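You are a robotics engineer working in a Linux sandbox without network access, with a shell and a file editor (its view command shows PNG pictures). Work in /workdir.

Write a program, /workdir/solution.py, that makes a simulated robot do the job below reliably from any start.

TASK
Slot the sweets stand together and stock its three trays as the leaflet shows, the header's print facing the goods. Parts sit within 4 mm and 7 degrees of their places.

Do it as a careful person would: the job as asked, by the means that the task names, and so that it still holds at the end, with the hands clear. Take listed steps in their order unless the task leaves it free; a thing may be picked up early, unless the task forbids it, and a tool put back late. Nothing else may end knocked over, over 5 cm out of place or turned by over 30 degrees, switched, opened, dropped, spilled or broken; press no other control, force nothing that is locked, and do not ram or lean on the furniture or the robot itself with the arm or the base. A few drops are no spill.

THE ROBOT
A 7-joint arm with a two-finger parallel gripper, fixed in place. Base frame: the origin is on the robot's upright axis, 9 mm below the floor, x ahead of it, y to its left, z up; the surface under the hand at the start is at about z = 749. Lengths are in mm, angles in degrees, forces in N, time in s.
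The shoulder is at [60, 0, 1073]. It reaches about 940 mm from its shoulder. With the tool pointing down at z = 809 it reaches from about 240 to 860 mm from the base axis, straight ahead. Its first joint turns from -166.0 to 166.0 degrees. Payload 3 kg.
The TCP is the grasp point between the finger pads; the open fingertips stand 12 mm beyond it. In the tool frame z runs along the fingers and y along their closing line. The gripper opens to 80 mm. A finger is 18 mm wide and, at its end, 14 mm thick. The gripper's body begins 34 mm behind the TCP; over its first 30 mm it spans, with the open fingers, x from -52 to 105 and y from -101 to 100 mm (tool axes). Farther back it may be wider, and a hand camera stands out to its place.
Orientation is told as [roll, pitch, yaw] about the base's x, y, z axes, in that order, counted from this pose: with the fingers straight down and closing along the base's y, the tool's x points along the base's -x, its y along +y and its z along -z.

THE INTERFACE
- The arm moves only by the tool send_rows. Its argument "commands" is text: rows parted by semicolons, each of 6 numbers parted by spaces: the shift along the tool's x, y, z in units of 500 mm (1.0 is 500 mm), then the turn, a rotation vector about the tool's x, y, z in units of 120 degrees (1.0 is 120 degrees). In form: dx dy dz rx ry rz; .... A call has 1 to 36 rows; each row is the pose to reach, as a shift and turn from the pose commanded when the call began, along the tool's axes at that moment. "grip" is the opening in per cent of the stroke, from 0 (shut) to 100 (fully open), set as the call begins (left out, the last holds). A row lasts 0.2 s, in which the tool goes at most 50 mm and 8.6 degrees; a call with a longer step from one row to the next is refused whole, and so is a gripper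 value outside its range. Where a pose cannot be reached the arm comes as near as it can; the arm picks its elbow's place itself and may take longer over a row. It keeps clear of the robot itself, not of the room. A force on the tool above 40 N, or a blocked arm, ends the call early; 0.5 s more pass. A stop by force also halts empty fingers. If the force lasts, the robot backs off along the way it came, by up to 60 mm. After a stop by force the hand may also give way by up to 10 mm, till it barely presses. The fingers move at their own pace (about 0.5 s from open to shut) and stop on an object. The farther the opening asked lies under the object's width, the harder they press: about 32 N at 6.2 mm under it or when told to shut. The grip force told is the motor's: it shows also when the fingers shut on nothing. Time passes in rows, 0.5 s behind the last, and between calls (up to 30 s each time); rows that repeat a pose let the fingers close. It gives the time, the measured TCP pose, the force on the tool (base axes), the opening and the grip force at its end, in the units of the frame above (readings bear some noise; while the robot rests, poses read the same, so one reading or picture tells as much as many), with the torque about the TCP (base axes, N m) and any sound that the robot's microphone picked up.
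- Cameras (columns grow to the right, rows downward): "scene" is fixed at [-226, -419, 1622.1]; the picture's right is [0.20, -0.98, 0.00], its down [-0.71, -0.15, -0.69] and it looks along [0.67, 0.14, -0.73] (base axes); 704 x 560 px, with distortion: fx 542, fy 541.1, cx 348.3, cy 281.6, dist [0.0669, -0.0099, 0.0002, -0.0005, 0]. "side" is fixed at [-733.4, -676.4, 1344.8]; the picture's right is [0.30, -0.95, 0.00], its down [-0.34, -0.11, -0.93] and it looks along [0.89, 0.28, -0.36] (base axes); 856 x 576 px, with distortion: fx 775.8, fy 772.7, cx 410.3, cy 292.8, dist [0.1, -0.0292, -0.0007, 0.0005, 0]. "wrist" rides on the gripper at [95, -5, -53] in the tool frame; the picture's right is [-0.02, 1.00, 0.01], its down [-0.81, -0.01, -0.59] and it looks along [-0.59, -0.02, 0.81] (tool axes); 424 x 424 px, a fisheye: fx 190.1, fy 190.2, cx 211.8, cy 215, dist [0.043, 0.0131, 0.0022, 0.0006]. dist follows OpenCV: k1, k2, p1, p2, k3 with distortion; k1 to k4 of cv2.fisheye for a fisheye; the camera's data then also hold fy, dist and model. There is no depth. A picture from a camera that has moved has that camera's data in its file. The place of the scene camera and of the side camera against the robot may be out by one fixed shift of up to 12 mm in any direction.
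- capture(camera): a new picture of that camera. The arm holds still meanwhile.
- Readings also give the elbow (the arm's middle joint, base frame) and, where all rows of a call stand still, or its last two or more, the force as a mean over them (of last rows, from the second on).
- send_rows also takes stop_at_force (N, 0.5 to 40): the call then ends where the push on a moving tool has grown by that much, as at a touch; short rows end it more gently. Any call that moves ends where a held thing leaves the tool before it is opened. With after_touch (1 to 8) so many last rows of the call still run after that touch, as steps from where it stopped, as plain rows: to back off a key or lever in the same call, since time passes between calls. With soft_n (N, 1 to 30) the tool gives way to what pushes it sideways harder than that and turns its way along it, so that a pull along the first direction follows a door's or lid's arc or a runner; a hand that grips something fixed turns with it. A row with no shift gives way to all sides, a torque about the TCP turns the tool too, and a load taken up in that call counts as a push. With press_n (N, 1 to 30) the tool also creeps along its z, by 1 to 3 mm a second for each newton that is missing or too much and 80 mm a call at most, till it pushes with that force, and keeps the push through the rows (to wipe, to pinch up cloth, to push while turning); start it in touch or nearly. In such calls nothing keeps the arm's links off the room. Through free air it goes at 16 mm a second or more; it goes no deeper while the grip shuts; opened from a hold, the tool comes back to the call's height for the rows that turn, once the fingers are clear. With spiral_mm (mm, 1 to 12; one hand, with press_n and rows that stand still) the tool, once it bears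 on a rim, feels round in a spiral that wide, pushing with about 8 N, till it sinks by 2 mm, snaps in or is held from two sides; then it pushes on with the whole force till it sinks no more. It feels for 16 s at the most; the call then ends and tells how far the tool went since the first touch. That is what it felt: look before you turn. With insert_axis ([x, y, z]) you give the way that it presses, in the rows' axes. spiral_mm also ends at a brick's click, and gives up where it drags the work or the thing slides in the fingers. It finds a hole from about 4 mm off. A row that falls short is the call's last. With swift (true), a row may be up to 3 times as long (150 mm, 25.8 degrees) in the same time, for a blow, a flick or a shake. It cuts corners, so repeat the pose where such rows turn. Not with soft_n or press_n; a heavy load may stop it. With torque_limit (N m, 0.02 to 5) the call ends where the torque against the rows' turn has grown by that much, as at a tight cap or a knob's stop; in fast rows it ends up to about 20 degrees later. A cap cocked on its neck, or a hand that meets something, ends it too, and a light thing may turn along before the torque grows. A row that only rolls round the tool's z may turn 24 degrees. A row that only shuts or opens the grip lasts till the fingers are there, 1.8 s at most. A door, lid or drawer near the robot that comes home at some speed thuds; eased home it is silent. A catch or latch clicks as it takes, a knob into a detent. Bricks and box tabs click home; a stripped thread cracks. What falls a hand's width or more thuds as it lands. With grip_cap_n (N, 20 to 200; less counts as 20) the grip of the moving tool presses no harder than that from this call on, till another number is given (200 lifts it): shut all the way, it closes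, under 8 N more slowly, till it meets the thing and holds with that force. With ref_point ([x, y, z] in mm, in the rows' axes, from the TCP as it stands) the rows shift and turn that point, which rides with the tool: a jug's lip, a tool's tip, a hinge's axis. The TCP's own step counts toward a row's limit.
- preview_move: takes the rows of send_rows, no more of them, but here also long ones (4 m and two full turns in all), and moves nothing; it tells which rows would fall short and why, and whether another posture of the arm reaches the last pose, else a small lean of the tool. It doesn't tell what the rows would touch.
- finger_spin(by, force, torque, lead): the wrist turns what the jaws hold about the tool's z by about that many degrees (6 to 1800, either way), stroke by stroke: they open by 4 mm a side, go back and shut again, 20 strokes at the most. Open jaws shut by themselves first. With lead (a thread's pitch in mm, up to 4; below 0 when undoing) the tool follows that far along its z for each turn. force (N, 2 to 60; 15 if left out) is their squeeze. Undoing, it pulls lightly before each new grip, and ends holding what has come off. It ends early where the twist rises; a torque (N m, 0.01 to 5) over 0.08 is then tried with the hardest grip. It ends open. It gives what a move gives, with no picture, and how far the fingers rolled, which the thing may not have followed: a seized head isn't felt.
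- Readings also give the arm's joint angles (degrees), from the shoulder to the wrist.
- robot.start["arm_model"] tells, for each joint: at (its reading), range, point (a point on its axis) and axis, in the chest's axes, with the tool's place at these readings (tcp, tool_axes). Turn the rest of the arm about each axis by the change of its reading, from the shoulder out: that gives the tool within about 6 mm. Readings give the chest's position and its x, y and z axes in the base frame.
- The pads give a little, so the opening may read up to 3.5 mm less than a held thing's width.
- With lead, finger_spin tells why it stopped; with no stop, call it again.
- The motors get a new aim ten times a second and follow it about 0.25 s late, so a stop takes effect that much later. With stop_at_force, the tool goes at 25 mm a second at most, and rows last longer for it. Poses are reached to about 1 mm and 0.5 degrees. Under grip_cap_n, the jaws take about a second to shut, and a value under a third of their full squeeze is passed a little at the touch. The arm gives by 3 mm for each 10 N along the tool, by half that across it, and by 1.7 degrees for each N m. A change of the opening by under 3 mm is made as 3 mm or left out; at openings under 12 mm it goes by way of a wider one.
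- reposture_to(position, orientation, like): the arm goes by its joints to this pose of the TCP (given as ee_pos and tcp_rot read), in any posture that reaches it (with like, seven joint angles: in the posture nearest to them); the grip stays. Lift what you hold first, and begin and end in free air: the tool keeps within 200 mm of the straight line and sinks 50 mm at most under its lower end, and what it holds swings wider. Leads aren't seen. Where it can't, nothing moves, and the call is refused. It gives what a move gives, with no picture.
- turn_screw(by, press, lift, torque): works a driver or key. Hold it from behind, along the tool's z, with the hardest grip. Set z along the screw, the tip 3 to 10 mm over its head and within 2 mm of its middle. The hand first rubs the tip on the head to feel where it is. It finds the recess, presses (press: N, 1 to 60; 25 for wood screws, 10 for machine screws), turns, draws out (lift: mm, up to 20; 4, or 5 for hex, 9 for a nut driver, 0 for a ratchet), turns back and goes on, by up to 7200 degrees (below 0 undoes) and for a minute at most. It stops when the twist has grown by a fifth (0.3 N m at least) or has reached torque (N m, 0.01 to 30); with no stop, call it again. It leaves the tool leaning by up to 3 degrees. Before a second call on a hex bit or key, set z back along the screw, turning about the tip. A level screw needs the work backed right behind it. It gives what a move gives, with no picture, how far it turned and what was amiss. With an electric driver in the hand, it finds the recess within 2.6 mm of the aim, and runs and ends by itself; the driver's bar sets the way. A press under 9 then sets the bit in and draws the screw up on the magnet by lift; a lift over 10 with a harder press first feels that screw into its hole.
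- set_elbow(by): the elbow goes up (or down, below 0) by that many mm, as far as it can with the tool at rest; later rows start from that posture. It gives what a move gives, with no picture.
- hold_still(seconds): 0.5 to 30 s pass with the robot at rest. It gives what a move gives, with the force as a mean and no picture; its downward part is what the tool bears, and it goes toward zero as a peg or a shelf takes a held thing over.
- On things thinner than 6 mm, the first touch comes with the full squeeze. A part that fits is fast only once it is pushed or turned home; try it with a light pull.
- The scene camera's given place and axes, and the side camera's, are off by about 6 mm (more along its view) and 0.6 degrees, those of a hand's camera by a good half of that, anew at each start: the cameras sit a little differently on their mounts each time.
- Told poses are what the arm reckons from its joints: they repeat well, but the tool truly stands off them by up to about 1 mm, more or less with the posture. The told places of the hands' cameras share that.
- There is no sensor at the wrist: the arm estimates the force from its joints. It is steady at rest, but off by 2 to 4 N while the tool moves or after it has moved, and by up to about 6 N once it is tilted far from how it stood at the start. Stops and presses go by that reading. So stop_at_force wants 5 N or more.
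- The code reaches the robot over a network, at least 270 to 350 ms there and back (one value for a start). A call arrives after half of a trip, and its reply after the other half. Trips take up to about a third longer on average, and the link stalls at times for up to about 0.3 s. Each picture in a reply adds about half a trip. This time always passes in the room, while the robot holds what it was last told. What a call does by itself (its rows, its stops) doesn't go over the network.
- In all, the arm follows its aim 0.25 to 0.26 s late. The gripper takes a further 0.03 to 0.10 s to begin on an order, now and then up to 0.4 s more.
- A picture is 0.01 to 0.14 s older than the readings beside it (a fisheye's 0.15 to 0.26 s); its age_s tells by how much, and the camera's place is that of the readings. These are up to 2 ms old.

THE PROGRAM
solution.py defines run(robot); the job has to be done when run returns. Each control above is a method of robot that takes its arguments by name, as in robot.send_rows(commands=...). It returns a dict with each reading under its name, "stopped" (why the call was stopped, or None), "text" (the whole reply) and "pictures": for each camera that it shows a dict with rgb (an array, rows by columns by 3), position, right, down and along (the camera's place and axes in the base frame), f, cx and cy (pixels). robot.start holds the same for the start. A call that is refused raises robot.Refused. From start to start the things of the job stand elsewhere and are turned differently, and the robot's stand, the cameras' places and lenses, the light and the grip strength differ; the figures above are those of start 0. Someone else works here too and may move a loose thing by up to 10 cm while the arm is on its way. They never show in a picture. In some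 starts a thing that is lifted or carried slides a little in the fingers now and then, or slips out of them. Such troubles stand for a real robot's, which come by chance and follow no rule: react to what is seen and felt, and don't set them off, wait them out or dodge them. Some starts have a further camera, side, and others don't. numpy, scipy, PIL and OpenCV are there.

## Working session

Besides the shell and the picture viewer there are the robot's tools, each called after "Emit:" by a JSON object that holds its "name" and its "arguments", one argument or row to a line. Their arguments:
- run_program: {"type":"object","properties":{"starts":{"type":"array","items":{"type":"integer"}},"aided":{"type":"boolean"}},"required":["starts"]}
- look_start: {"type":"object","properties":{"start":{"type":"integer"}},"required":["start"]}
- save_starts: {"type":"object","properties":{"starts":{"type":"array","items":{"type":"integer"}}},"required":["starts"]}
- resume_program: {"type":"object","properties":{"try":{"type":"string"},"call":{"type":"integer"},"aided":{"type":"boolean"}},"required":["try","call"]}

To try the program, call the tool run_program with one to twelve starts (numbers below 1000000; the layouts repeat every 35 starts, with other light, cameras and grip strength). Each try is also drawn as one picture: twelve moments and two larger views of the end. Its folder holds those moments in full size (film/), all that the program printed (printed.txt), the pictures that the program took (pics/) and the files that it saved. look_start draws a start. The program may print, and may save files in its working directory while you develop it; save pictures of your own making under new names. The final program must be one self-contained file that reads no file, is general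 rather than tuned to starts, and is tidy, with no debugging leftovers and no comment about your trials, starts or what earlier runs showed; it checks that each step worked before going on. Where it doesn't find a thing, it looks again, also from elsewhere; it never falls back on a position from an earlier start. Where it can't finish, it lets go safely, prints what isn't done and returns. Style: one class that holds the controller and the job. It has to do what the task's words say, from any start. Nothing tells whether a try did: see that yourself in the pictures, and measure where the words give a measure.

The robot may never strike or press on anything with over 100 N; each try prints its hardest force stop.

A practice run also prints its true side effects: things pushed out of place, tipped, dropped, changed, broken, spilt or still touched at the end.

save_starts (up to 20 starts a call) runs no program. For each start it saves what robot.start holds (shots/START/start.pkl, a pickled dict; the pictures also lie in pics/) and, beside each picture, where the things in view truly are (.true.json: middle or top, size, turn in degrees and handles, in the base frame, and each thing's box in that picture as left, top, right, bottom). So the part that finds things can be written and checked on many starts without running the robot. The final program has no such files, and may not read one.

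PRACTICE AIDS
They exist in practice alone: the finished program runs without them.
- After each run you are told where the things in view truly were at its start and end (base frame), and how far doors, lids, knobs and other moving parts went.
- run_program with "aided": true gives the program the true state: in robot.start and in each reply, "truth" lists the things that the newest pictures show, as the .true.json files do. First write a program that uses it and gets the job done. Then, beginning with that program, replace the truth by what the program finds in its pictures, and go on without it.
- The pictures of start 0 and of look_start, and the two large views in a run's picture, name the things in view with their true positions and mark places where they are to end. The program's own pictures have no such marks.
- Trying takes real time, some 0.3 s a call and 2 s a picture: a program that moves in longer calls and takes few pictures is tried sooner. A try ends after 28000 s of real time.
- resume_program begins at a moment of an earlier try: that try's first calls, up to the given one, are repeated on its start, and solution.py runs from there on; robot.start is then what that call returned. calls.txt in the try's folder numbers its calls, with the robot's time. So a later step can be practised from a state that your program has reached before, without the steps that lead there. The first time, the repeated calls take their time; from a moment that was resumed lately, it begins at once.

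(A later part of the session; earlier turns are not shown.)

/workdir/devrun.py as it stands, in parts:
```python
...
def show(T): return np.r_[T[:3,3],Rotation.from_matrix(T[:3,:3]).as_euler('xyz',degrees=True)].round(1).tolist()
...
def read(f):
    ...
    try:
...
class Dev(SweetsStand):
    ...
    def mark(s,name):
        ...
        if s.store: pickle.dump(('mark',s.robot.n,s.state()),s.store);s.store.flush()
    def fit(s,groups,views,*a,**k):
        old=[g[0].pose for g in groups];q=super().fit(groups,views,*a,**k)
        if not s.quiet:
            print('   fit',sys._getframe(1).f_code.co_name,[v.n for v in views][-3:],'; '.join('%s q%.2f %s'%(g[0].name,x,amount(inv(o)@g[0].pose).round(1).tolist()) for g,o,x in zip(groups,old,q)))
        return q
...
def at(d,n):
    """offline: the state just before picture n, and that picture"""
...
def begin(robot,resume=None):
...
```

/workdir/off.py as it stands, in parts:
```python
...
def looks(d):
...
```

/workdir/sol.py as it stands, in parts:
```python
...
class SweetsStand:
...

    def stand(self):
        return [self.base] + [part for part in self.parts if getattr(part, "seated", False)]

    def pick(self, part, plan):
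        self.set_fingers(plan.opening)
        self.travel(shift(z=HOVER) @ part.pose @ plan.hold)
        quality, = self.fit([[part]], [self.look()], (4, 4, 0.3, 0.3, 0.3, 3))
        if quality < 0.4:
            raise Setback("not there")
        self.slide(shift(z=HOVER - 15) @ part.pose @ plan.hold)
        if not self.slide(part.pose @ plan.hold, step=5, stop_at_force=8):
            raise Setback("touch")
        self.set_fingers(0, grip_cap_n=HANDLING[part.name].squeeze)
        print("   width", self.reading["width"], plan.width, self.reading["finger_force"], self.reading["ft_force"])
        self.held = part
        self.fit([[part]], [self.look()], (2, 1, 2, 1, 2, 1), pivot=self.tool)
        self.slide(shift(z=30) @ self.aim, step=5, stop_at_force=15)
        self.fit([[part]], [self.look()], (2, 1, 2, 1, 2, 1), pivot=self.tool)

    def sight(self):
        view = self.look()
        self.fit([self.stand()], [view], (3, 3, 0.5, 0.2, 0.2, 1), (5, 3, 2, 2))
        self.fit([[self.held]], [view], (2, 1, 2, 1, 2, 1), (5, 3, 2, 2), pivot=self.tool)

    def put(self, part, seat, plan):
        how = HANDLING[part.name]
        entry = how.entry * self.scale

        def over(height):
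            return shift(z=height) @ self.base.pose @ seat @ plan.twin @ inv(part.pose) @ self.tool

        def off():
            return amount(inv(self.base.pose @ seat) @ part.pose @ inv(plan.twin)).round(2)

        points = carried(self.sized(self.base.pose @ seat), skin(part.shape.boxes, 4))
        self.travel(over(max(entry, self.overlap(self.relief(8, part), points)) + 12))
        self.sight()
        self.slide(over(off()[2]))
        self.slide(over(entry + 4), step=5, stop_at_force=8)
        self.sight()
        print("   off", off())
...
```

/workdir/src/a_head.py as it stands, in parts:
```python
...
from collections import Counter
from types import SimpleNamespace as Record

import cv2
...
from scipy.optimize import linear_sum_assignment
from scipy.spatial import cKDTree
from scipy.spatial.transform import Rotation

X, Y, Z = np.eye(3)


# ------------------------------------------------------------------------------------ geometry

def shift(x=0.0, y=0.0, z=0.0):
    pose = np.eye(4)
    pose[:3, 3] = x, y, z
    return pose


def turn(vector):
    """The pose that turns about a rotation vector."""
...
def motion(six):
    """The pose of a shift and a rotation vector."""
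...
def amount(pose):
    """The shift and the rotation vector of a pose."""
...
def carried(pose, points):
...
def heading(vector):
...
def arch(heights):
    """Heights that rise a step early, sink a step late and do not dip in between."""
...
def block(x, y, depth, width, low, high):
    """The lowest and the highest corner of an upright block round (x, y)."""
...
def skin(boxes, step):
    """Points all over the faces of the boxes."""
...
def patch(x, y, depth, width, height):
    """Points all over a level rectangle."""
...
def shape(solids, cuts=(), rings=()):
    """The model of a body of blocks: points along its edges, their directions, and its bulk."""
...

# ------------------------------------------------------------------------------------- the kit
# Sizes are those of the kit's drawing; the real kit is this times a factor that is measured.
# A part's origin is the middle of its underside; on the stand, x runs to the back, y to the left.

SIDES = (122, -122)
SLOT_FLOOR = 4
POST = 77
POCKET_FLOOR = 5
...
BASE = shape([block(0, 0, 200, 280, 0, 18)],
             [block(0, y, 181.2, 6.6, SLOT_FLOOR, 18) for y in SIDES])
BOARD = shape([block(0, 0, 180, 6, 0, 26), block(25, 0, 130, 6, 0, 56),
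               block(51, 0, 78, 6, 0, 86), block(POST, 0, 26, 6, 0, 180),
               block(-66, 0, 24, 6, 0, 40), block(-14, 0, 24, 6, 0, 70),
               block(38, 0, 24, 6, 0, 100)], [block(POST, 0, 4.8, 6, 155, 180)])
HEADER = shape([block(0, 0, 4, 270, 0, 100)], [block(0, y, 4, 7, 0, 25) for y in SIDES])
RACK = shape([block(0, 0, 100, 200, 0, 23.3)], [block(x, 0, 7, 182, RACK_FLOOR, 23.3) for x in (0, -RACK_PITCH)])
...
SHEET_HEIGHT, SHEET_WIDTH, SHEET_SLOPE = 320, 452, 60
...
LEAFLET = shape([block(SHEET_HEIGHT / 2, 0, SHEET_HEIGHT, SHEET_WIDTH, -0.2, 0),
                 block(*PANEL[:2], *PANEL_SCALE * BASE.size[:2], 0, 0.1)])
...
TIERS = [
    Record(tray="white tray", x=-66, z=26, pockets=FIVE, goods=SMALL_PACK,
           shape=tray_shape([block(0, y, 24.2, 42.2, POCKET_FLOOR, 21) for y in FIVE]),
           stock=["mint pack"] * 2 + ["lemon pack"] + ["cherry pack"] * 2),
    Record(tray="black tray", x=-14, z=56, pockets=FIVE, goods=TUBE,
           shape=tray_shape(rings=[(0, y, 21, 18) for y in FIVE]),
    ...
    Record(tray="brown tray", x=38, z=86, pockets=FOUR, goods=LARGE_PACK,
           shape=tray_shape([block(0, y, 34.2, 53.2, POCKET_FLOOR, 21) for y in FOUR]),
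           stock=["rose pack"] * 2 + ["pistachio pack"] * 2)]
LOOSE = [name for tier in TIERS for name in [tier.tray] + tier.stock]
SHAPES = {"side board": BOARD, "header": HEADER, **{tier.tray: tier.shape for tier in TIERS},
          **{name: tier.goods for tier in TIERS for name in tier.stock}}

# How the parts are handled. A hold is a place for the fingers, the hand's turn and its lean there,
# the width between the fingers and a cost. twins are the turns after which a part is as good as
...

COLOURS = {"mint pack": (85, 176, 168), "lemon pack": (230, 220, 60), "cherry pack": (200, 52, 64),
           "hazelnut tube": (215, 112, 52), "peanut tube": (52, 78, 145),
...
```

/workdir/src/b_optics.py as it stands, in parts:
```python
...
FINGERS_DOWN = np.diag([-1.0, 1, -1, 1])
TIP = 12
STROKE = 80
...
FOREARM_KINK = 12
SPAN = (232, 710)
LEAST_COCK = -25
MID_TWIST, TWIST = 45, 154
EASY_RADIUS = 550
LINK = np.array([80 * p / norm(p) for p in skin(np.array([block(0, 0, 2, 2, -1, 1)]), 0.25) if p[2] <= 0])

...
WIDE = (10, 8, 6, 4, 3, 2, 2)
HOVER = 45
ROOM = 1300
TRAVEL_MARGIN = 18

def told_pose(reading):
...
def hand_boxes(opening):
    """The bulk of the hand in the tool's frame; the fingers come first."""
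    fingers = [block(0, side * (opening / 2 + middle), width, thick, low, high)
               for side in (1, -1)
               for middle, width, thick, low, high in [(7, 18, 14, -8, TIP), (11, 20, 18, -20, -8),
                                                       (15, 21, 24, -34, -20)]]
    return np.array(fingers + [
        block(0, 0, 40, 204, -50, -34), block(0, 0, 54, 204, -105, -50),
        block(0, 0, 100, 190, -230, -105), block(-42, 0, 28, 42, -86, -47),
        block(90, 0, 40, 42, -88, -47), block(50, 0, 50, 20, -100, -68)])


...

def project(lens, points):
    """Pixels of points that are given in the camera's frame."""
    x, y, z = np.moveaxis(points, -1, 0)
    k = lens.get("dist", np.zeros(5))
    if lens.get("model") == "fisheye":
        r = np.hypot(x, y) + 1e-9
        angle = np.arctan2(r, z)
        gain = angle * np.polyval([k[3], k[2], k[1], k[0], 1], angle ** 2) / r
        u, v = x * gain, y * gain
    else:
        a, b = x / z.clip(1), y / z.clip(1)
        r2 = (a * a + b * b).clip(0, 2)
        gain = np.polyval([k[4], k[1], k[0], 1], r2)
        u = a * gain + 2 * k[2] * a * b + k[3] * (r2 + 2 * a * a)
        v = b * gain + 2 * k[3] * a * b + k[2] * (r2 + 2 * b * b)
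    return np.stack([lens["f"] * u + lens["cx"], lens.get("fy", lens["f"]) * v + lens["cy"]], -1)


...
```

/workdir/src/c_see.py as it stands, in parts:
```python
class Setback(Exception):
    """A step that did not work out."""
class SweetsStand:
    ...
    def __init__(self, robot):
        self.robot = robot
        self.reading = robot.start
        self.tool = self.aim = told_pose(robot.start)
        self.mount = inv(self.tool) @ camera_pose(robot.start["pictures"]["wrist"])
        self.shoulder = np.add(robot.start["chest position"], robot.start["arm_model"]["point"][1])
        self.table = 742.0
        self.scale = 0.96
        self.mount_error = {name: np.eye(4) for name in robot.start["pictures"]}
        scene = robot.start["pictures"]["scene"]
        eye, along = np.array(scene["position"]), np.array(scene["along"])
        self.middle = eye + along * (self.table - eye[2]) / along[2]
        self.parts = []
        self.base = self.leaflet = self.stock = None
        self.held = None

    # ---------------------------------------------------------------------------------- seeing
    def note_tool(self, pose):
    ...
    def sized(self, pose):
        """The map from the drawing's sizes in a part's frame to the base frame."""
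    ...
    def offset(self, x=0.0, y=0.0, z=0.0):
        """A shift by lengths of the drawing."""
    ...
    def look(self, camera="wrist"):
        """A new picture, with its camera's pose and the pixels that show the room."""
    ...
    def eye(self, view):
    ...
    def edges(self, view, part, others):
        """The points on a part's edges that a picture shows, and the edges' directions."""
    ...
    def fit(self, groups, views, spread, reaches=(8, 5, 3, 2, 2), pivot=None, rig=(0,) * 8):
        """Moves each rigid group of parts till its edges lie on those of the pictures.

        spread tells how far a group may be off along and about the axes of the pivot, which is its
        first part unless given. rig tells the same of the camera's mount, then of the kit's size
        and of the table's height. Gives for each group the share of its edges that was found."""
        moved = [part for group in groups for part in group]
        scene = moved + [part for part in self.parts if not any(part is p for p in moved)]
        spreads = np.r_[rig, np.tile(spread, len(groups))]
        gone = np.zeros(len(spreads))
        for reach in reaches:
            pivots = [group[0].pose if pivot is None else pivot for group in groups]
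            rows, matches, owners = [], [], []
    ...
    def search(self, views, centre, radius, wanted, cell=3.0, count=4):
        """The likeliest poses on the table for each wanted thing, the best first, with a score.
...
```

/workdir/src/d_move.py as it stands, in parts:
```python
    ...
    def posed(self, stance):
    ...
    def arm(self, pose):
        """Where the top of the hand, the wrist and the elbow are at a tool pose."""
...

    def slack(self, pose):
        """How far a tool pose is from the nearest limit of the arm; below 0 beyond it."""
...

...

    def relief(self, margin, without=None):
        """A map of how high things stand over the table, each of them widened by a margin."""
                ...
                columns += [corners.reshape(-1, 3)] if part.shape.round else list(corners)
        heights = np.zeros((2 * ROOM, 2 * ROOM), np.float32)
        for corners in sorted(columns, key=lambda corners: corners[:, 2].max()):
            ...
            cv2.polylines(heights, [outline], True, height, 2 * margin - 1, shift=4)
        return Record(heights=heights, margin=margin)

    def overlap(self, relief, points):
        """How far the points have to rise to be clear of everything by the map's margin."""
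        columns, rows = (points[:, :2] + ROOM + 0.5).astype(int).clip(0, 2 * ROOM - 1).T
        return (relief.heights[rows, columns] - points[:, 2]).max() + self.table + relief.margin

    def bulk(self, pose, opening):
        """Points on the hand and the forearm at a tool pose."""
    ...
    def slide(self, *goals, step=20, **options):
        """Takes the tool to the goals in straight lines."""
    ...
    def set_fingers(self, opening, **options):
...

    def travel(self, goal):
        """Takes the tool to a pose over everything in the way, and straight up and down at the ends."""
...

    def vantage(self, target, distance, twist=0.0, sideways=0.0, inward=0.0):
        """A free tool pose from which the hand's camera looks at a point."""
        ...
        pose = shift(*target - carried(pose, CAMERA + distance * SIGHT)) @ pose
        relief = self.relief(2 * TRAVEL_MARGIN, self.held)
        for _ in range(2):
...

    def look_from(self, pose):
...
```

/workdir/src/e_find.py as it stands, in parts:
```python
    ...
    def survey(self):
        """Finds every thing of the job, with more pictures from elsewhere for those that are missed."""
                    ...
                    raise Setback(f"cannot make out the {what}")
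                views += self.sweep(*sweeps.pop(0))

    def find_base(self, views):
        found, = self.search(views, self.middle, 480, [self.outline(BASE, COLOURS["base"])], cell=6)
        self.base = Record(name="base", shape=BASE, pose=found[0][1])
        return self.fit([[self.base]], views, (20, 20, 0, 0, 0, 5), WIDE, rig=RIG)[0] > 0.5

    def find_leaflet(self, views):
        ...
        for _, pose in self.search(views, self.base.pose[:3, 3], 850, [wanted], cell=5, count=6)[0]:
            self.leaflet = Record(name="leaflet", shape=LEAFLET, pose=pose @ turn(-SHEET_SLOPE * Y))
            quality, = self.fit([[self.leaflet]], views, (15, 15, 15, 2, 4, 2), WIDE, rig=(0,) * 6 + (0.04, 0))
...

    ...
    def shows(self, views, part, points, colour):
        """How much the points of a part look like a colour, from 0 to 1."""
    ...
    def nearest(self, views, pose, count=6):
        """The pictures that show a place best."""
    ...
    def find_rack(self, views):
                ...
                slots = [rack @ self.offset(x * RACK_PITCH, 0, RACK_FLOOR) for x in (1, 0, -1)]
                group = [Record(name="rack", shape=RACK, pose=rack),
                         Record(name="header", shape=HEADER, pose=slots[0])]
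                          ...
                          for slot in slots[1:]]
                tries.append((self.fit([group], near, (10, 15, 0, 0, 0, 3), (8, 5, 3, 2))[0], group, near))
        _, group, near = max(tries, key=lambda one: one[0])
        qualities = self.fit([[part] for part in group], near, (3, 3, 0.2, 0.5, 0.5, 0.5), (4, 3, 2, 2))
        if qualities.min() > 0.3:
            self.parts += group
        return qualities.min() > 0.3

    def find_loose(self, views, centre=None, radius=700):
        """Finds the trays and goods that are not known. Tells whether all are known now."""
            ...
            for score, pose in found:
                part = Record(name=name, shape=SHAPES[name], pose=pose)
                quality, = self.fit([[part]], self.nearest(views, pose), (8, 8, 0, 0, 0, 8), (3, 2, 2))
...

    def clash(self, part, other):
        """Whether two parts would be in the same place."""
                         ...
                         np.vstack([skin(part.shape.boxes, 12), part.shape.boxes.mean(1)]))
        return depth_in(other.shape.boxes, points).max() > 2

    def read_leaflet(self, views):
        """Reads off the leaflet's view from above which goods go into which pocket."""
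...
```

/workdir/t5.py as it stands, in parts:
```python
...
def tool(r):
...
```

View /workdir/v/a.png

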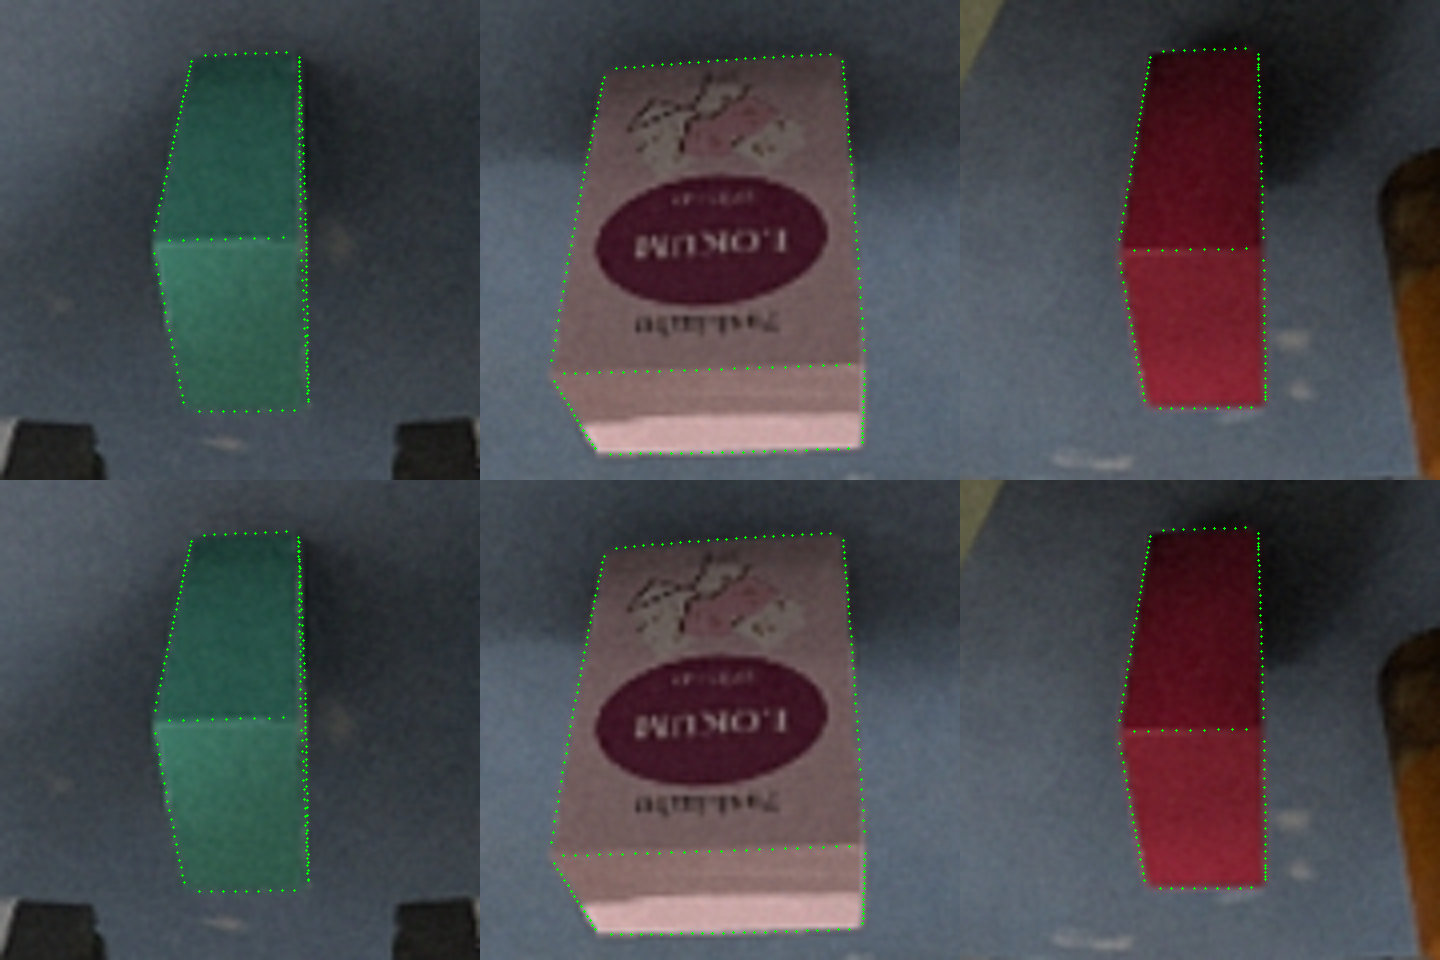

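```bash
cd /workdir && python3 - <<'EOF'
p='/workdir/src/a_head.py';s=open(p).read()
a=s.index("# How the parts are handled");b=s.index("COLOURS = {")
s=s[:a]+s[b:]
s=s.replace("24.2, 42.2,","24.3, 42.3,").replace("34.2, 53.2,","34.3, 53.2,")
s=s.replace('''

# ------------------------------------------------------------------------------------- the kit''','''

def new_part(name, pose):
    """A thing in the room. seat is its pose on the base, once it has been put there."""
    return Record(name=name, shape=SHAPES[name], pose=pose, seat=None)


# ------------------------------------------------------------------------------------- the kit''')
s=s.replace('''SHAPES = {"side board": BOARD, "header": HEADER, **{tier.tray: tier.shape for tier in TIERS},
''','''SHAPES = {"base": BASE, "side board": BOARD, "header": HEADER, "rack": RACK, "leaflet": LEAFLET,
          **{tier.tray: tier.shape for tier in TIERS},
''')
s=s.replace("from types import SimpleNamespace as Record\n","")
s=s.replace('''X, Y, Z = np.eye(3)
''','''X, Y, Z = np.eye(3)


class Record:
    """Named values."""

    def __init__(self, **values):
        self.__dict__.update(values)
''')
open(p,'w').write(s)

p='/workdir/src/b_optics.py';s=open(p).read()
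s=s.replace("block(-42, 0, 28, 42, -86, -47)","block(-38, 0, 36, 42, -86, -45)")
s=s.replace("MID_TWIST, TWIST = 45, 154","MID_TWIST, TWIST = 45, 150")
s=s.replace('''def project(lens''','''def hold(place, yaw, lean, width, cost, sink=0.0, forward=0.0):
    """A way to hold a part: where on it, the hand's turn and lean there, and what is between the fingers."""
    return Record(place=place, width=width, cost=cost,
                  pose=turn(yaw * Z) @ shift(forward, 0, -sink) @ turn(lean * Y) @ FINGERS_DOWN)


def goods_holds(model):
    """Holds by the top; the bite is how far down the fingers come."""
    return [hold(model.size * Z, yaw, lean, model.size[1 - yaw // 90], 150 / bite - 7 + abs(lean) / 10,
                 bite - TIP * np.cos(np.radians(lean)) - 9 * abs(np.sin(np.radians(lean))),
                 lean / 7 * (abs(lean) > 40))
            for bite in (20, 16, 12, 9.5) for lean in (0, -8, 8, -16, 16, -25, 25, -35, 35, -46, 46)
            for yaw in ((0,) if model.round else (0, 90)) if bite > 6 + abs(lean) / 5]


# twins are the turns after which a part is as good as before, entry is how deep it goes into its
# seat, and drop is how much of that it may slide by itself where there is no room for the fingers.
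HANDLING = {
    BOARD: Record(twins=[0], entry=14, drop=0, squeeze=200, holds=[
        hold((x, 0, 92), 0, lean, 6, -lean / 10) for x, lean in [(27, -26), (30, -32), (32, -39), (32, -46)]] + [
        hold((POST, 0, 172), yaw, lean, 6, 8 + yaw / 20 + abs(lean) / 10)
        for yaw in (0, 180) for lean in (-40, -20, 0, 20)]),
    HEADER: Record(twins=[0], entry=50, drop=0, squeeze=200, holds=[
        hold((0, y * side, 91), 90 * side, lean, 4, (y / 30) ** 2 - y / 20 + abs(lean) / 6)
        for side in (1, -1) for y in range(-90, 91, 30) for lean in range(-30, 31, 10)]),
    **{tier.shape: Record(twins=[0, 180], entry=14, drop=0, squeeze=200, holds=[
        hold((0, y, 0), 90, lean, 48, abs(y) / 10 + abs(lean) / 10, -15 - abs(lean) / 10)
        for y in (0, 25, -25, 50, -50) for lean in range(-30, 31, 10)]) for tier in TIERS},
    **{tier.goods: Record(twins=range(0, 360, 10 if tier.goods.round else 180), entry=16, drop=11.5,
                          squeeze=20, holds=goods_holds(tier.goods)) for tier in TIERS}}
NUDGES = [(0, 0)] * 3 + [(far * np.cos(a), far * np.sin(a)) for far in (0.9, 1.8) for a in np.arange(6) * 2.4]


def project(lens''')
open(p,'w').write(s)

p='/workdir/src/d_move.py';s=open(p).read()
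a=s.index("    def slack(");b=s.index("    def relief(")
s=s[:a]+'''    def strain(self, pose):
        """A cost that grows as a tool pose nears the arm's limits, and is endless beyond them."""
        _, wrist, elbow = self.arm(pose)
        _, bearing, _, sideways, inward, twist = self.stance(pose)
        span = norm(wrist - self.shoulder)
        ahead, _, up = carried(turn(-bearing * Z), wrist - elbow)
        bend = np.degrees(np.arctan2(ahead, -up)) - FOREARM_KINK + inward
        swing = np.degrees(np.arctan2(abs(sideways), max(abs(bend), 12)))
        slack = min(SPAN[1] - span, span - SPAN[0], bend - LEAST_BEND - 0.6 * abs(sideways),
                    TWIST - swing - abs(twist - MID_TWIST))
        return 25 / (slack + 5) + swing / 15 + abs(twist) / 200 if slack > 0 else np.inf

    def within_reach(self, stance):
        """The stance, moved in or out as far as it takes for the arm to span it."""
        stance = np.array(stance, float)
        for _ in range(3):
            span = norm(self.arm(self.posed(stance))[1] - self.shoulder)
            stance[0] += np.clip(span, *SPAN) - span
        return stance

'''+s[b:]
s=s.replace("def relief(self, margin, without=None):","def relief(self, margin, without=None, floor=0):")
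s=s.replace("heights = np.zeros((2 * ROOM, 2 * ROOM), np.float32)","heights = np.zeros((2 * ROOM, 2 * ROOM), np.float32)")
s=s.replace("return Record(heights=heights, margin=margin)","return Record(heights=heights, margin=margin, floor=floor)")
s=s.replace("(relief.heights[rows, columns] - points","(relief.heights[rows, columns].clip(relief.floor) - points")
a=s.index("    def travel(");b=s.index("    def vantage(")
s=s[:a]+'''    def route(self, goal):
        """Poses to a goal over everything in the way, straight up and down at the ends. Goods may
        have been moved, so the route is above their height everywhere."""
        relief = self.relief(TRAVEL_MARGIN, self.held, GOODS_HEIGHT)
        load = np.zeros((0, 3))
        if self.held:
            load = carried(inv(self.tool) @ self.sized(self.held.pose), skin(self.held.shape.boxes, 8))
        start, end = self.stance(self.aim), self.stance(goal)
        way = end - start
        length = norm([way[0], np.radians(way[1]) * max(start[0], end[0]), way[2]])
        path = np.linspace(start, end, int(max(length / 30, (abs(way[1] + way[5]) + norm(way[3:5])) / 6)) + 2)
        for stance in path:
            for _ in range(2):
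                stance[:] = self.within_reach(stance)
                pose = self.posed(stance)
                points = np.vstack([self.bulk(pose, self.reading["width"]), carried(pose, load)])
                stance[2] += max(0, self.overlap(relief, points))
        path[:, 2] = arch(path[:, 2])
        rise, fall = [np.linspace(low, [*low[:2], high[2], *low[3:]], int(abs(high[2] - low[2]) / 40) + 2)
                      for low, high in ((start, path[0]), (end, path[-1]))]
        return [self.posed(self.within_reach(stance)) for stance in [*rise[1:-1], *path, *fall[-2:0:-1]]] + [goal]

    def travel(self, goal):
        for _ in range(3):
            if self.slide(*self.route(goal), step=45):
                return
            if self.reading["stopped"]:
                break
            self.unwind()
        raise Setback("the arm did not get where it should")

    def rest_pose(self):
        return self.posed([500, self.stance(self.aim)[1], self.table + 480 - self.shoulder[2], 0, 0, 0])

    def unwind(self):
        """Gives the arm its plain posture back, high above the table."""
        stance = self.stance(self.aim)
        self.slide(*self.route(self.posed([500, stance[1], self.table + 480 - self.shoulder[2], 0, 0, stance[5] / 2])))
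        if self.tool[2, 3] < self.table + 400:
            raise Setback("the arm is stuck")
        pose = self.rest_pose()
        self.reading = self.robot.reposture_to(position=pose[:3, 3].tolist(), orientation=[0, 0, stance[1]],
                                               like=[stance[1], 0, 0, 105, 0, 75, 0])
        self.note_tool(told_pose(self.reading))
        self.aim = self.tool

'''+s[b:]
s=s.replace("relief = self.relief(2 * TRAVEL_MARGIN, self.held)","relief = self.relief(2 * TRAVEL_MARGIN, self.held, GOODS_HEIGHT)")
open(p,'w').write(s)
p='/workdir/src/b_optics.py';s=open(p).read()
s=s.replace("LEAST_COCK","LEAST_BEND").replace("EASY_RADIUS = 550\n","").replace("HOVER = 45\n","HOVER = 45\nGOODS_HEIGHT = 70\n")
open(p,'w').write(s)

p='/workdir/src/e_find.py';s=open(p).read()
s=s.replace('Record(name="base", shape=BASE, pose=found[0][1])','new_part("base", found[0][1])')
s=s.replace('Record(name="leaflet", shape=LEAFLET, pose=pose @ turn(-SHEET_SLOPE * Y))','new_part("leaflet", pose @ turn(-SHEET_SLOPE * Y))')
a=s.index('                group = [Record(name="rack"');b=s.index("                tries.append((self.fit([group]")
s=s[:a]+'''                group = [new_part("rack", rack), new_part("header", slots[0])]
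                group += [new_part("side board", slot @ turn((90 + way) * Z)) for slot in slots[1:]]
'''+s[b:]
s=s.replace('''        if qualities.min() > 0.3:
            self.parts += group
        return qualities.min() > 0.3
''','''        if qualities.min() < 0.3:
            return False
        self.parts += group
        self.rack, header = group[:2]
        if not self.print_in_front(views, header):
            header.pose = header.pose @ turn(180 * Z)
        return True

    def print_in_front(self, views, header):
        face = carried(shift(-2.3, 0, 60) @ turn(90 * Y), patch(0, 0, 50, 220, 0))
        front, back = [self.shows(views, header, points, "print") - self.shows(views, header, points, "wood")
                       for points in (face, face * [-1, 1, 1])]
        print("   print", front, back)
        return front > back
''')
s=s.replace("Record(name=name, shape=SHAPES[name], pose=pose)","new_part(name, pose)")
s=s.replace("(3, 3, 0.2, 0.5, 0.5, 0.5), (4, 3, 2, 2))","(3, 3, 0, 0, 0, 0.5), (4, 3, 2, 2))")
s+='''
    def stand(self):
        return [self.base] + [part for part in self.parts if part.seat is not None]

    def group_of(self, part):
        """The part with all that moves with it; what stands on the table comes first."""
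        racked = [self.rack] + [p for p in self.parts if p.shape in (BOARD, HEADER) and p.seat is None
                                and norm((p.pose - self.rack.pose)[:3, 3]) < 45]
        return next((group for group in (self.stand(), racked) if part in group), [part])

    def strays(self, views, place, radius):
        """Fits the things round a place anew, and gives the groups that the pictures show to have gone."""
        gone = []
        for part in self.parts:
            group = self.group_of(part)
            if part is self.leaflet or part is not group[0] or norm(part.pose[:2, 3] - place[:2]) > radius:
                continue
            shown = max(sum(len(self.edges(view, p, self.parts)[0]) for p in group) for view in views)
            if shown > 0.25 * sum(len(p.shape.points) for p in group):
                poses = [p.pose for p in group]
                if self.fit([group], self.nearest(views, part.pose), ON_TABLE, (5, 3, 2, 2))[0] < 0.5:
                    gone.append(group)
                    for p, pose in zip(group, poses):
                        p.pose = pose
        return gone

    def follow(self, group, views):
        """Finds the stand or the rack again after it has been moved."""
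        back = inv(self.sized(group[0].pose))
        points = np.vstack([carried(back @ self.sized(p.pose), p.shape.points) for p in group])
        ways = np.vstack([p.shape.ways @ (inv(group[0].pose) @ p.pose)[:3, :3].T for p in group])
        level = (abs(ways[:, 2]) < 0.1) & (points[:, 2] > 10)
        points[:, 2] = (points[:, 2] / 3).round() * 3
        wanted = Record(points=points[level], ways=ways[level], patches=[],
                        yaws=heading(group[0].pose[:3, 0]) + np.arange(-60, 61, 2.5))
        seats = [inv(group[0].pose) @ part.pose for part in group]
        tries = []
        for _, pose in self.search(views, group[0].pose[:3, 3], 300, [wanted], count=6)[0]:
            copy = [new_part(part.name, pose @ seat) for part, seat in zip(group, seats)]
            known, self.parts = self.parts, [part for part in self.parts if part not in group]
            tries.append((self.fit([copy], views, ON_TABLE)[0], copy))
            self.parts = known
        quality, copy = max(tries, key=lambda one: one[0])
        if quality > 0.5:
            for part, found in zip(group, copy):
                part.pose = found.pose
        return quality > 0.5

    def take_stock(self, place):
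        """Looks round a place, then farther afield, till every thing is known again."""
        place = np.array([*place[:2], self.table])
        views = [self.look_from(self.vantage(place, 320, twist)) for twist in (90, 0, -70)]
        for sweep in [None, (500, 0), (620, 60)]:
            views += self.sweep(*sweep) if sweep else []
            gone = self.strays(views, place, np.inf if sweep else 250)
            self.parts = [part for part in self.parts if [part] not in gone or part in (self.base, self.rack)]
            followed = [self.follow(group, self.nearest(views, group[0].pose))
                        for group in gone if group[0] in self.parts]
            if self.find_loose(views, *(self.middle, 700) if sweep else (place, 300)) and all(followed):
                return
'''
s=s.replace('''def find_loose(self, views, centre=None, radius=700):''','''def find_loose(self, views, centre=None, radius=700):''')
open(p,'w').write(s)
p='/workdir/src/c_see.py';s=open(p).read()
s=s.replace("self.base = self.leaflet = self.stock = None","self.base = self.rack = self.leaflet = self.stock = None\n        self.steps = []")
s=s.replace("        self.held = None\n","        self.held = self.grip = None\n")
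s=s.replace("if not any(part is p for p in moved)]","if part not in moved]")
open(p,'w').write(s)
EOF
sed -i 's/^WIDE = /ON_TABLE = (3, 3, 0, 0, 0, 2)\nWIDE = /' src/b_optics.py
cat > src/f_handle.py <<'EOF'

    # -------------------------------------------------------------------------------- planning

    def access(self, reliefs, pose, width, plays, drop=0.0):
        """The cheapest way to have the hand round a part at a tool pose: its cost, the fingers'
        opening and how far above the pose the hand has to stay."""
        strain = max(self.strain(pose), self.strain(shift(z=HOVER + 20) @ pose))
        ways = [(np.inf, 0, 0)]
        for play in plays if strain < np.inf else ():
            opening = np.clip(width + play, 12.5, STROKE)
            points = self.bulk(pose, opening)
            rise = max(0, self.overlap(reliefs[0], points))
            if rise <= drop:
                tight = sum(3 * (self.overlap(relief, points) - relief.margin > rise) for relief in reliefs[1:])
                ways.append((strain + tight + rise / 2 + 16 / play, opening, rise))
        return min(ways)

    def plan(self, part, goal, start=None):
        """The best way to hold a part both where it is and at a goal, or None."""
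        how = HANDLING[part.shape]
        start = part.pose if start is None else start
        reliefs = [self.relief(margin, part) for margin in (1, 3, 7)]
        best = None
        for way in sorted(how.holds, key=lambda way: way.cost):
            bound = (best.cost if best else np.inf) - way.cost
            pose, width = self.offset(*way.place) @ way.pose, way.width * self.scale
            if bound < 3:
                break
            (taking, opening, _), first = min(
                (self.access(reliefs, start @ turn(a * Z) @ pose, width, (18, 12, 6)), a) for a in how.twins)
            if taking >= bound:
                continue
            (putting, release, rise), last = min(
                (self.access(reliefs, goal @ turn(a * Z) @ pose, width, (10, 5), how.drop), a) for a in how.twins)
            if taking + putting < bound:
                best = Record(part=part, cost=way.cost + taking + putting, hold=turn(first * Z) @ pose, width=width,
                              twin=turn((last - first) * Z), opening=opening, release=release, rise=rise)
        return best

    # -------------------------------------------------------------------------------- handling

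    def feel(self, goal):
        """Goes slowly to a pose unless the tool touches something; one stop alone may be noise."""
        return self.slide(goal, step=5, stop_at_force=9) or self.slide(goal, step=5, stop_at_force=9)

    def pick(self, plan):
        part = plan.part
        self.set_fingers(plan.opening)
        grasp = part.pose @ plan.hold
        high = self.overlap(self.relief(TRAVEL_MARGIN, floor=GOODS_HEIGHT), self.bulk(grasp, plan.opening))
        for height in (high, HOVER) if high > HOVER + 25 else (max(high, HOVER),):
            above = self.posed(self.within_reach(self.stance(shift(z=height) @ part.pose @ plan.hold)))
            if height < high:
                self.slide(above)
            else:
                self.travel(above)
            view = self.look()
            if (self.strays([view], part.pose[:3, 3], 160)
                    or self.fit([[part]], [view], (1, 1, 0, 0, 0, 1), (4, 3, 2))[0] < 0.5
                    or norm((part.pose @ plan.hold - grasp)[:3, 3]) > 6):
                raise Setback(f"things have moved round the {part.name}")
        if not self.feel(part.pose @ plan.hold):
            raise Setback(f"something is in the way of the {part.name}")
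        self.set_fingers(0, grip_cap_n=HANDLING[part.shape].squeeze)
        print("   width", self.reading["width"], round(plan.width, 1), self.reading["finger_force"])
        if abs(self.reading["width"] - plan.width) > min(4, plan.width / 2):
            self.set_fingers(plan.opening)
            raise Setback(f"the fingers missed the {part.name}")
        slip = amount(inv(self.tool) @ part.pose @ plan.hold) * [1, 0, 1, 0, 1, 0]
        self.held, self.grip = part, motion(slip) @ inv(plan.hold)
        part.pose, part.seat = self.tool @ self.grip, None

    def sight_held(self, view):
        """Fits the held part: close to how it was gripped, unless it has plainly slid since."""
        part = self.held
        if self.reading["width"] < 1.5:
            raise Setback(f"the {part.name} slipped out")
        frame = shift(*self.tool[:3, 3]) @ turn((heading(self.tool[:3, 1]) - 90) * Z)
        fits = []
        for spread, reaches in [((0.3, 0.25, 0.05, 0.1, 0.2, 0.1), (3, 2, 2)), ((4, 0.25, 4, 0.1, 4, 0.1), WIDE)]:
            part.pose = self.tool @ self.grip
            fits.append((self.fit([[part]], [view], spread, reaches, frame)[0], part.pose))
        (firm, part.pose), (loose, slid) = fits
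        if loose > firm + 0.12:
            print("   SLID")
            part.pose, self.grip = slid, inv(self.tool) @ slid

    def sight(self, support):
        """Sees in one picture where the held part is and where it is to go."""
        view = self.look()
        self.sight_held(view)
        if support:
            if self.fit([self.group_of(support)], [view], (3, 3, 0.3, 0.1, 0.1, 1), (5, 3, 2, 2))[0] < 0.5:
                raise Setback("the stand has moved")
            if support is not self.base:
                self.fit([[support]], [view], (0.5, 0.5, 0.05, 0, 0, 0.2), (3, 2, 2))

    def release(self, opening):
        self.held = None
        self.set_fingers(opening)
        self.slide(shift(z=HOVER) @ self.aim, step=8)

    def insert(self, plan, seat):
        """Lowers the held part into its seat. Where it meets the rim, it is lifted and aimed anew."""
        part = plan.part
        entry = HANDLING[part.shape].entry * self.scale
        support = next((p for p in self.parts for tier in TIERS
                        if p.shape is tier.shape and part.shape is tier.goods), self.base)
        place = (seat if support is self.base else inv(support.seat) @ seat) @ plan.twin

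        def over(height, nudge=(0, 0)):
            return shift(*nudge, height) @ support.pose @ place @ inv(part.pose) @ self.tool

        def height():
            print("   off", amount(inv(support.pose @ place @ inv(plan.twin)) @ part.pose @ inv(plan.twin)).round(1).tolist())
            return (part.pose - support.pose @ place)[2, 3]

        points = carried(self.sized(self.base.pose @ seat), skin(part.shape.boxes, 4))
        high = max(entry + 8, self.overlap(self.relief(8, part), points)) + 12
        self.travel(over(high))
        self.sight(support)
        self.slide(over(high))
        if not self.feel(over(entry + 4)):
            raise Setback(f"something is in the place of the {part.name}")
        bottom = plan.rise - 1.5
        for nudge in NUDGES:
            self.sight(support)
            self.slide(over(entry + 2.5, nudge), over(bottom, nudge), step=2, stop_at_force=10)
            if height() < entry - 2.2:
                break
            self.slide(shift(z=4) @ self.aim)
        else:
            raise Setback(f"the {part.name} does not go in")
        if self.reading["stopped"] and height() > bottom + 3:
            self.slide(shift(z=bottom - height()) @ self.aim, step=2, stop_at_force=20)
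        self.release(plan.release)
        part.pose = support.pose @ place
        part.seat = seat
        if not self.sits(part, [self.look()]):
            raise Setback(f"the {part.name} does not sit right")

    def sits(self, part, views):
        """Whether the pictures show a part of the stand all the way down in its seat."""
        self.fit([[p for p in self.stand() if p is not part]], views, (3, 3, 0.3, 0.1, 0.1, 1), (5, 3, 2, 2))
        seated, fits = part.pose, []
        for share, spread in [(0, (0.5, 0.5, 0.05, 0.2, 0.2, 0.3)), (0.5, (2,) * 6), (1, (2,) * 6)]:
            part.pose = shift(z=share * HANDLING[part.shape].entry) @ seated
            quality, = self.fit([[part]], views, spread, (5, 3, 2, 2))
            fits.append((quality + 0.15 * (share == 0), part.pose))
        quality, part.pose = max(fits, key=lambda one: one[0])
        error = amount(inv(seated) @ part.pose)
        if quality < 0.6 or norm(error[:3]) > 3 or norm(error[3:]) > 5:
            part.seat = None
        return part.seat is not None

    def set_down(self, plan, spot):
        """Stands the held part on the table."""
        def over(height):
            return shift(z=height) @ spot @ plan.twin @ inv(self.held.pose) @ self.tool

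        self.travel(over(20))
        self.sight(None)
        self.slide(over(15), over(-3), step=2, stop_at_force=8)
        self.release(plan.release)
        plan.part.pose = spot @ plan.twin

    def free_spots(self, part):
        """Upright poses on the table that are within easy reach, those with most room first."""
        others = np.vstack([carried(self.sized(p.pose), skin(p.shape.boxes, 15))[:, :2]
                            for p in self.parts if p is not part])
        grid = self.shoulder[:2] + [radius * turn(bearing * Z)[:2, 0]
                                    for radius in range(440, 720, 25) for bearing in range(-120, 120, 3)]
        grid = grid[self.area.find_simplex(grid) >= 0]
        room = cKDTree(others).query(grid)[0].clip(0, part.shape.size[1] / 2 + 100)
        order = np.argsort(norm(grid - part.pose[:2, 3], axis=1) / 20 - room)
        return [shift(*grid[k], self.table) @ turn(yaw * Z) for k in order[:12:4] for yaw in range(0, 180, 30)]

    def move_aside(self, part, goal=None):
        """Takes a part to a free spot, and to one from which it can be taken to its goal, if given."""
        for spot in self.free_spots(part):
            plan = self.plan(part, spot)
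            if plan and (goal is None or self.plan(part, goal, spot)):
                self.pick(plan)
                self.set_down(plan, spot)
                return True
        return False

    def draw_rack(self):
        """Draws the rack a little nearer by one of its boards, if a part in it is hard to reach."""
        group = self.group_of(self.rack)
        centre = shift(*self.rack.pose[:3, 3])
        inward = (self.shoulder - centre[:3, 3]) * [1, 1, 0]

        def effort(change):
            return sum(min(way.cost + max(self.strain(shift(z=z) @ change @ part.pose @ self.offset(*way.place) @ way.pose)
                                          for z in (0, HOVER + 40))
                           for way in HANDLING[part.shape].holds) for part in group[1:])

        bound = effort(np.eye(4)) - 8
        moves = []
        for pull, angle in itertools.product((0, 14, 28, 40), (0, -8, 8, -16, 16, -22, 22)):
            change = shift(*pull * inward / norm(inward)) @ centre @ turn(angle * Z) @ inv(centre)
            cost = pull / 8 + abs(angle) / 4
            if cost + 8 < bound:
                moves.append((cost + effort(change), change))
        for cost, change in sorted(moves, key=lambda move: move[0]):
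            if cost >= bound:
                return
            if any(self.clash(new_part(part.name, change @ part.pose), other, -8)
                   for part in group for other in self.parts if other not in group):
                continue
            plans = [plan for part in group[1:] if (plan := self.plan(part, part.pose))]
            if plans:
                plan = min(plans, key=lambda plan: plan.cost)
                print("   draw", amount(inv(centre) @ change @ centre).round(), cost, bound)
                self.pick(plan)
                start = self.tool
                self.feel(shift(z=2) @ change @ self.aim)
                self.release(plan.opening)
                for part in group:
                    part.pose = change @ (part.pose if part is not plan.part else start @ self.grip)
                return

    # --------------------------------------------------------------------------------- the job

    def list_steps(self):
        """The leaflet's steps; each has the names and seats of the parts that it adds."""
        self.steps = [[("side board", self.offset(0, y, SLOT_FLOOR)) for y in SIDES[::-1]]]
        self.steps += [[(tier.tray, self.offset(tier.x, 0, SLOT_FLOOR + tier.z))] for tier in TIERS]
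        self.steps += [[("header", self.offset(POST, 0, SLOT_FLOOR + 130))]]
        self.steps += [[(name, self.offset(tier.x, y, SLOT_FLOOR + tier.z + POCKET_FLOOR))
                        for name, y in zip(stock, tier.pockets)] for tier, stock in zip(TIERS, self.stock)]

    def open_steps(self):
        steps = [[(name, seat) for name, seat in step if not any(part.seat is seat for part in self.parts)]
                 for step in self.steps]
        return [step for step in steps if step]

    def spare(self, name):
        return [part for part in self.parts if part.name == name and part.seat is None]

    def add_part(self, step):
        """Puts in one of the parts of a step, or makes it possible to."""
        for name, seat in step:
            plans = [plan for part in self.spare(name) if (plan := self.plan(part, self.base.pose @ seat))]
            if plans:
                plan = min(plans, key=lambda plan: plan.cost)
                self.pick(plan)
                self.slide(shift(z=25) @ self.aim, step=6)
                self.insert(plan, seat)
                return
        for name, seat in step:
            if any(self.move_aside(part, self.base.pose @ seat) for part in self.spare(name) if name in LOOSE):
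                return
        raise Setback(f"cannot get hold of the {step[0][0]}")

    def build(self):
        setbacks = 0
        while self.open_steps():
            try:
                if max(abs(self.reading["joint angles"][k]) for k in (2, 4)) > 80:
                    self.unwind()
                if len(self.group_of(self.rack)) == 4 and not self.rack_drawn:
                    self.draw_rack()
                    self.rack_drawn = True
                self.add_part(self.open_steps()[0])
            except Setback as setback:
                print("SETBACK", setback)
                setbacks += 1
                if setbacks > 3 or (self.held and self.reading["width"] > 1.5):
                    raise
                if self.held:
                    self.parts.remove(self.held)
                    self.held = None
                self.take_stock(self.tool[:3, 3])
EOF
python3 - <<'EOF'
p='/workdir/src/e_find.py';s=open(p).read()
s=s.replace("def clash(self, part, other):","def clash(self, part, other, depth=2):").replace("points).max() > 2","points).max() > depth")
s=s.replace('''                views += self.sweep(*sweeps.pop(0))
''','''                views += self.sweep(*sweeps.pop(0))
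        self.area = Delaunay([part.pose[:2, 3] for part in self.parts])
''')
open(p,'w').write(s)
p='/workdir/src/c_see.py';s=open(p).read()
s=s.replace("self.stock = None\n","self.stock = self.area = None\n        self.rack_drawn = False\n")
open(p,'w').write(s)
p='/workdir/devrun.py';s=open(p).read()
s=s.replace('''    def fit(s,groups''','''    def add_part(s,step):
        s.mark(step[0][0]);super().add_part(step)
    def pick(s,p):
        T=p.part.pose@p.hold
        print('   plan',p.part.name,'cost %.1f open %d/%d rise %.1f'%(p.cost,p.opening-p.width,p.release-p.width,p.rise),show(p.hold@FINGERS_DOWN),s.stance(T).round().tolist());super().pick(p)
    def unwind(s): print('UNWIND',s.reading['joint angles']);super().unwind()
    def strays(s,*a):
        g=super().strays(*a)
        if g: print('GONE',[(x[0].name,x[0].pose[:2,3].round().tolist()) for x in g],s.robot.n)
        return g
    def find_loose(s,*a):
        n=len(s.parts);o=super().find_loose(*a)
        if s.area: print('FOUND',o,[(p.name,show(p.pose)) for p in s.parts[n:]])
        return o
    def fit(s,groups''')
open(p,'w').write(s)
EOF
sed -i 's/from scipy.spatial import cKDTree/from scipy.spatial import Delaunay, cKDTree/' src/a_head.py; sh build.sh
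cat > solution.py <<'EOF'
import sys; sys.path.insert(0,'/workdir')
from devrun import *
def run(robot):
    S=begin(robot)
    sys.stdout=open('out.txt','w',buffering=1)
    try:
        S.survey();S.list_steps();S.quiet=False;S.mark('surveyed')
        S.build();S.mark('DONE')
    except Exception: print('FAILED',traceback.format_exc()[-600:])
EOF
cat > t4.py <<'EOF'
from off import *
for d in ['006_start2','006_start0','006_start1','006_start32']:
    S,v=at(d,looks(d)[12]);S.look_from=lambda p:v;S.read_leaflet([])
    S.parts=[new_part(p.name,p.pose) for p in S.parts];S.leaflet,S.base,S.rack=S.parts[:3];S.list_steps();print(d)
    def pick(p): S.tool=S.aim=p.part.pose@p.hold;S.grip=inv(p.hold)
    S.pick=pick;S.feel=S.release=lambda *a:0
    t=time.time();S.draw_rack();print(round(time.time()-t,1))
    for name,seat in sum(S.steps,[]):
        t=time.time()
        plans=[(S.plan(p,S.base.pose@seat),p) for p in S.spare(name)]
        ok=[p for p in plans if p[0]]
        pl,p=min(ok,key=lambda p:p[0].cost) if ok else plans[0]
        if not pl or pl.cost>17: print('  ',name,pl and '%s %.1f %d %d %.1f'%(show(pl.hold@FINGERS_DOWN),pl.cost,pl.opening-pl.width,pl.release-pl.width,pl.rise),round(time.time()-t,1))
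        p.seat=seat;p.pose=S.base.pose@seat
EOF
python3 t4.py
```

```text
006_start2
0.0
   raisin tube [0.0, 0.0, 69.7, 0.0, 25.0, -50.0] 22.0 18 10 0.0 0.5
   pistachio pack [0.0, 0.0, 73.7, 0.0, -8.0, 180.0] 19.8 18 10 10.5 0.3
   pistachio pack None 0.1
   rose pack [0.0, 0.0, 73.7, 0.0, -8.0, 180.0] 20.8 18 10 10.5 0.2
006_start0
0.7
   side board [28.6, 0.0, 87.8, 0.0, -32.0, 0.0] 17.6 6 10 0.0 0.0
   side board None 0.0
   cherry pack None 0.1
   pistachio pack [0.0, 0.0, 75.2, 0.0, -8.0, 180.0] 19.4 18 10 10.5 0.3
   pistachio pack [0.0, 0.0, 75.2, 0.0, -8.0, 180.0] 20.3 12 10 10.5 0.2
   rose pack [0.0, 0.0, 75.2, 0.0, -8.0, 180.0] 19.3 18 10 10.5 0.2
006_start1
   draw [-33. -22.   0.   0.   0. -16.] 24.3024685229934 inf
0.8
   mint pack [0.0, 0.0, 58.9, 0.0, -16.0, 90.0] 20.9 18 10 0.0 0.1
   pistachio pack [0.0, 0.0, 74.7, 0.0, -8.0, 0.0] 19.4 17 10 10.5 0.4
   pistachio pack [0.0, 0.0, 74.7, 0.0, -8.0, 0.0] 19.7 17 10 10.5 0.2
   rose pack [0.0, 0.0, 74.7, 0.0, -8.0, 0.0] 19.6 17 10 10.5 0.2
006_start32
   draw [  0.   0.   0.   0.   0. -22.] 35.064011847816836 38.40719297943187
0.9
   pistachio pack [0.0, 0.0, 77.9, 0.0, -8.0, 0.0] 19.5 18 10 10.5 0.3
   pistachio pack None 0.1
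   rose pack [0.0, 0.0, 77.9, 0.0, -8.0, 0.0] 19.9 18 10 10.5 0.2
```

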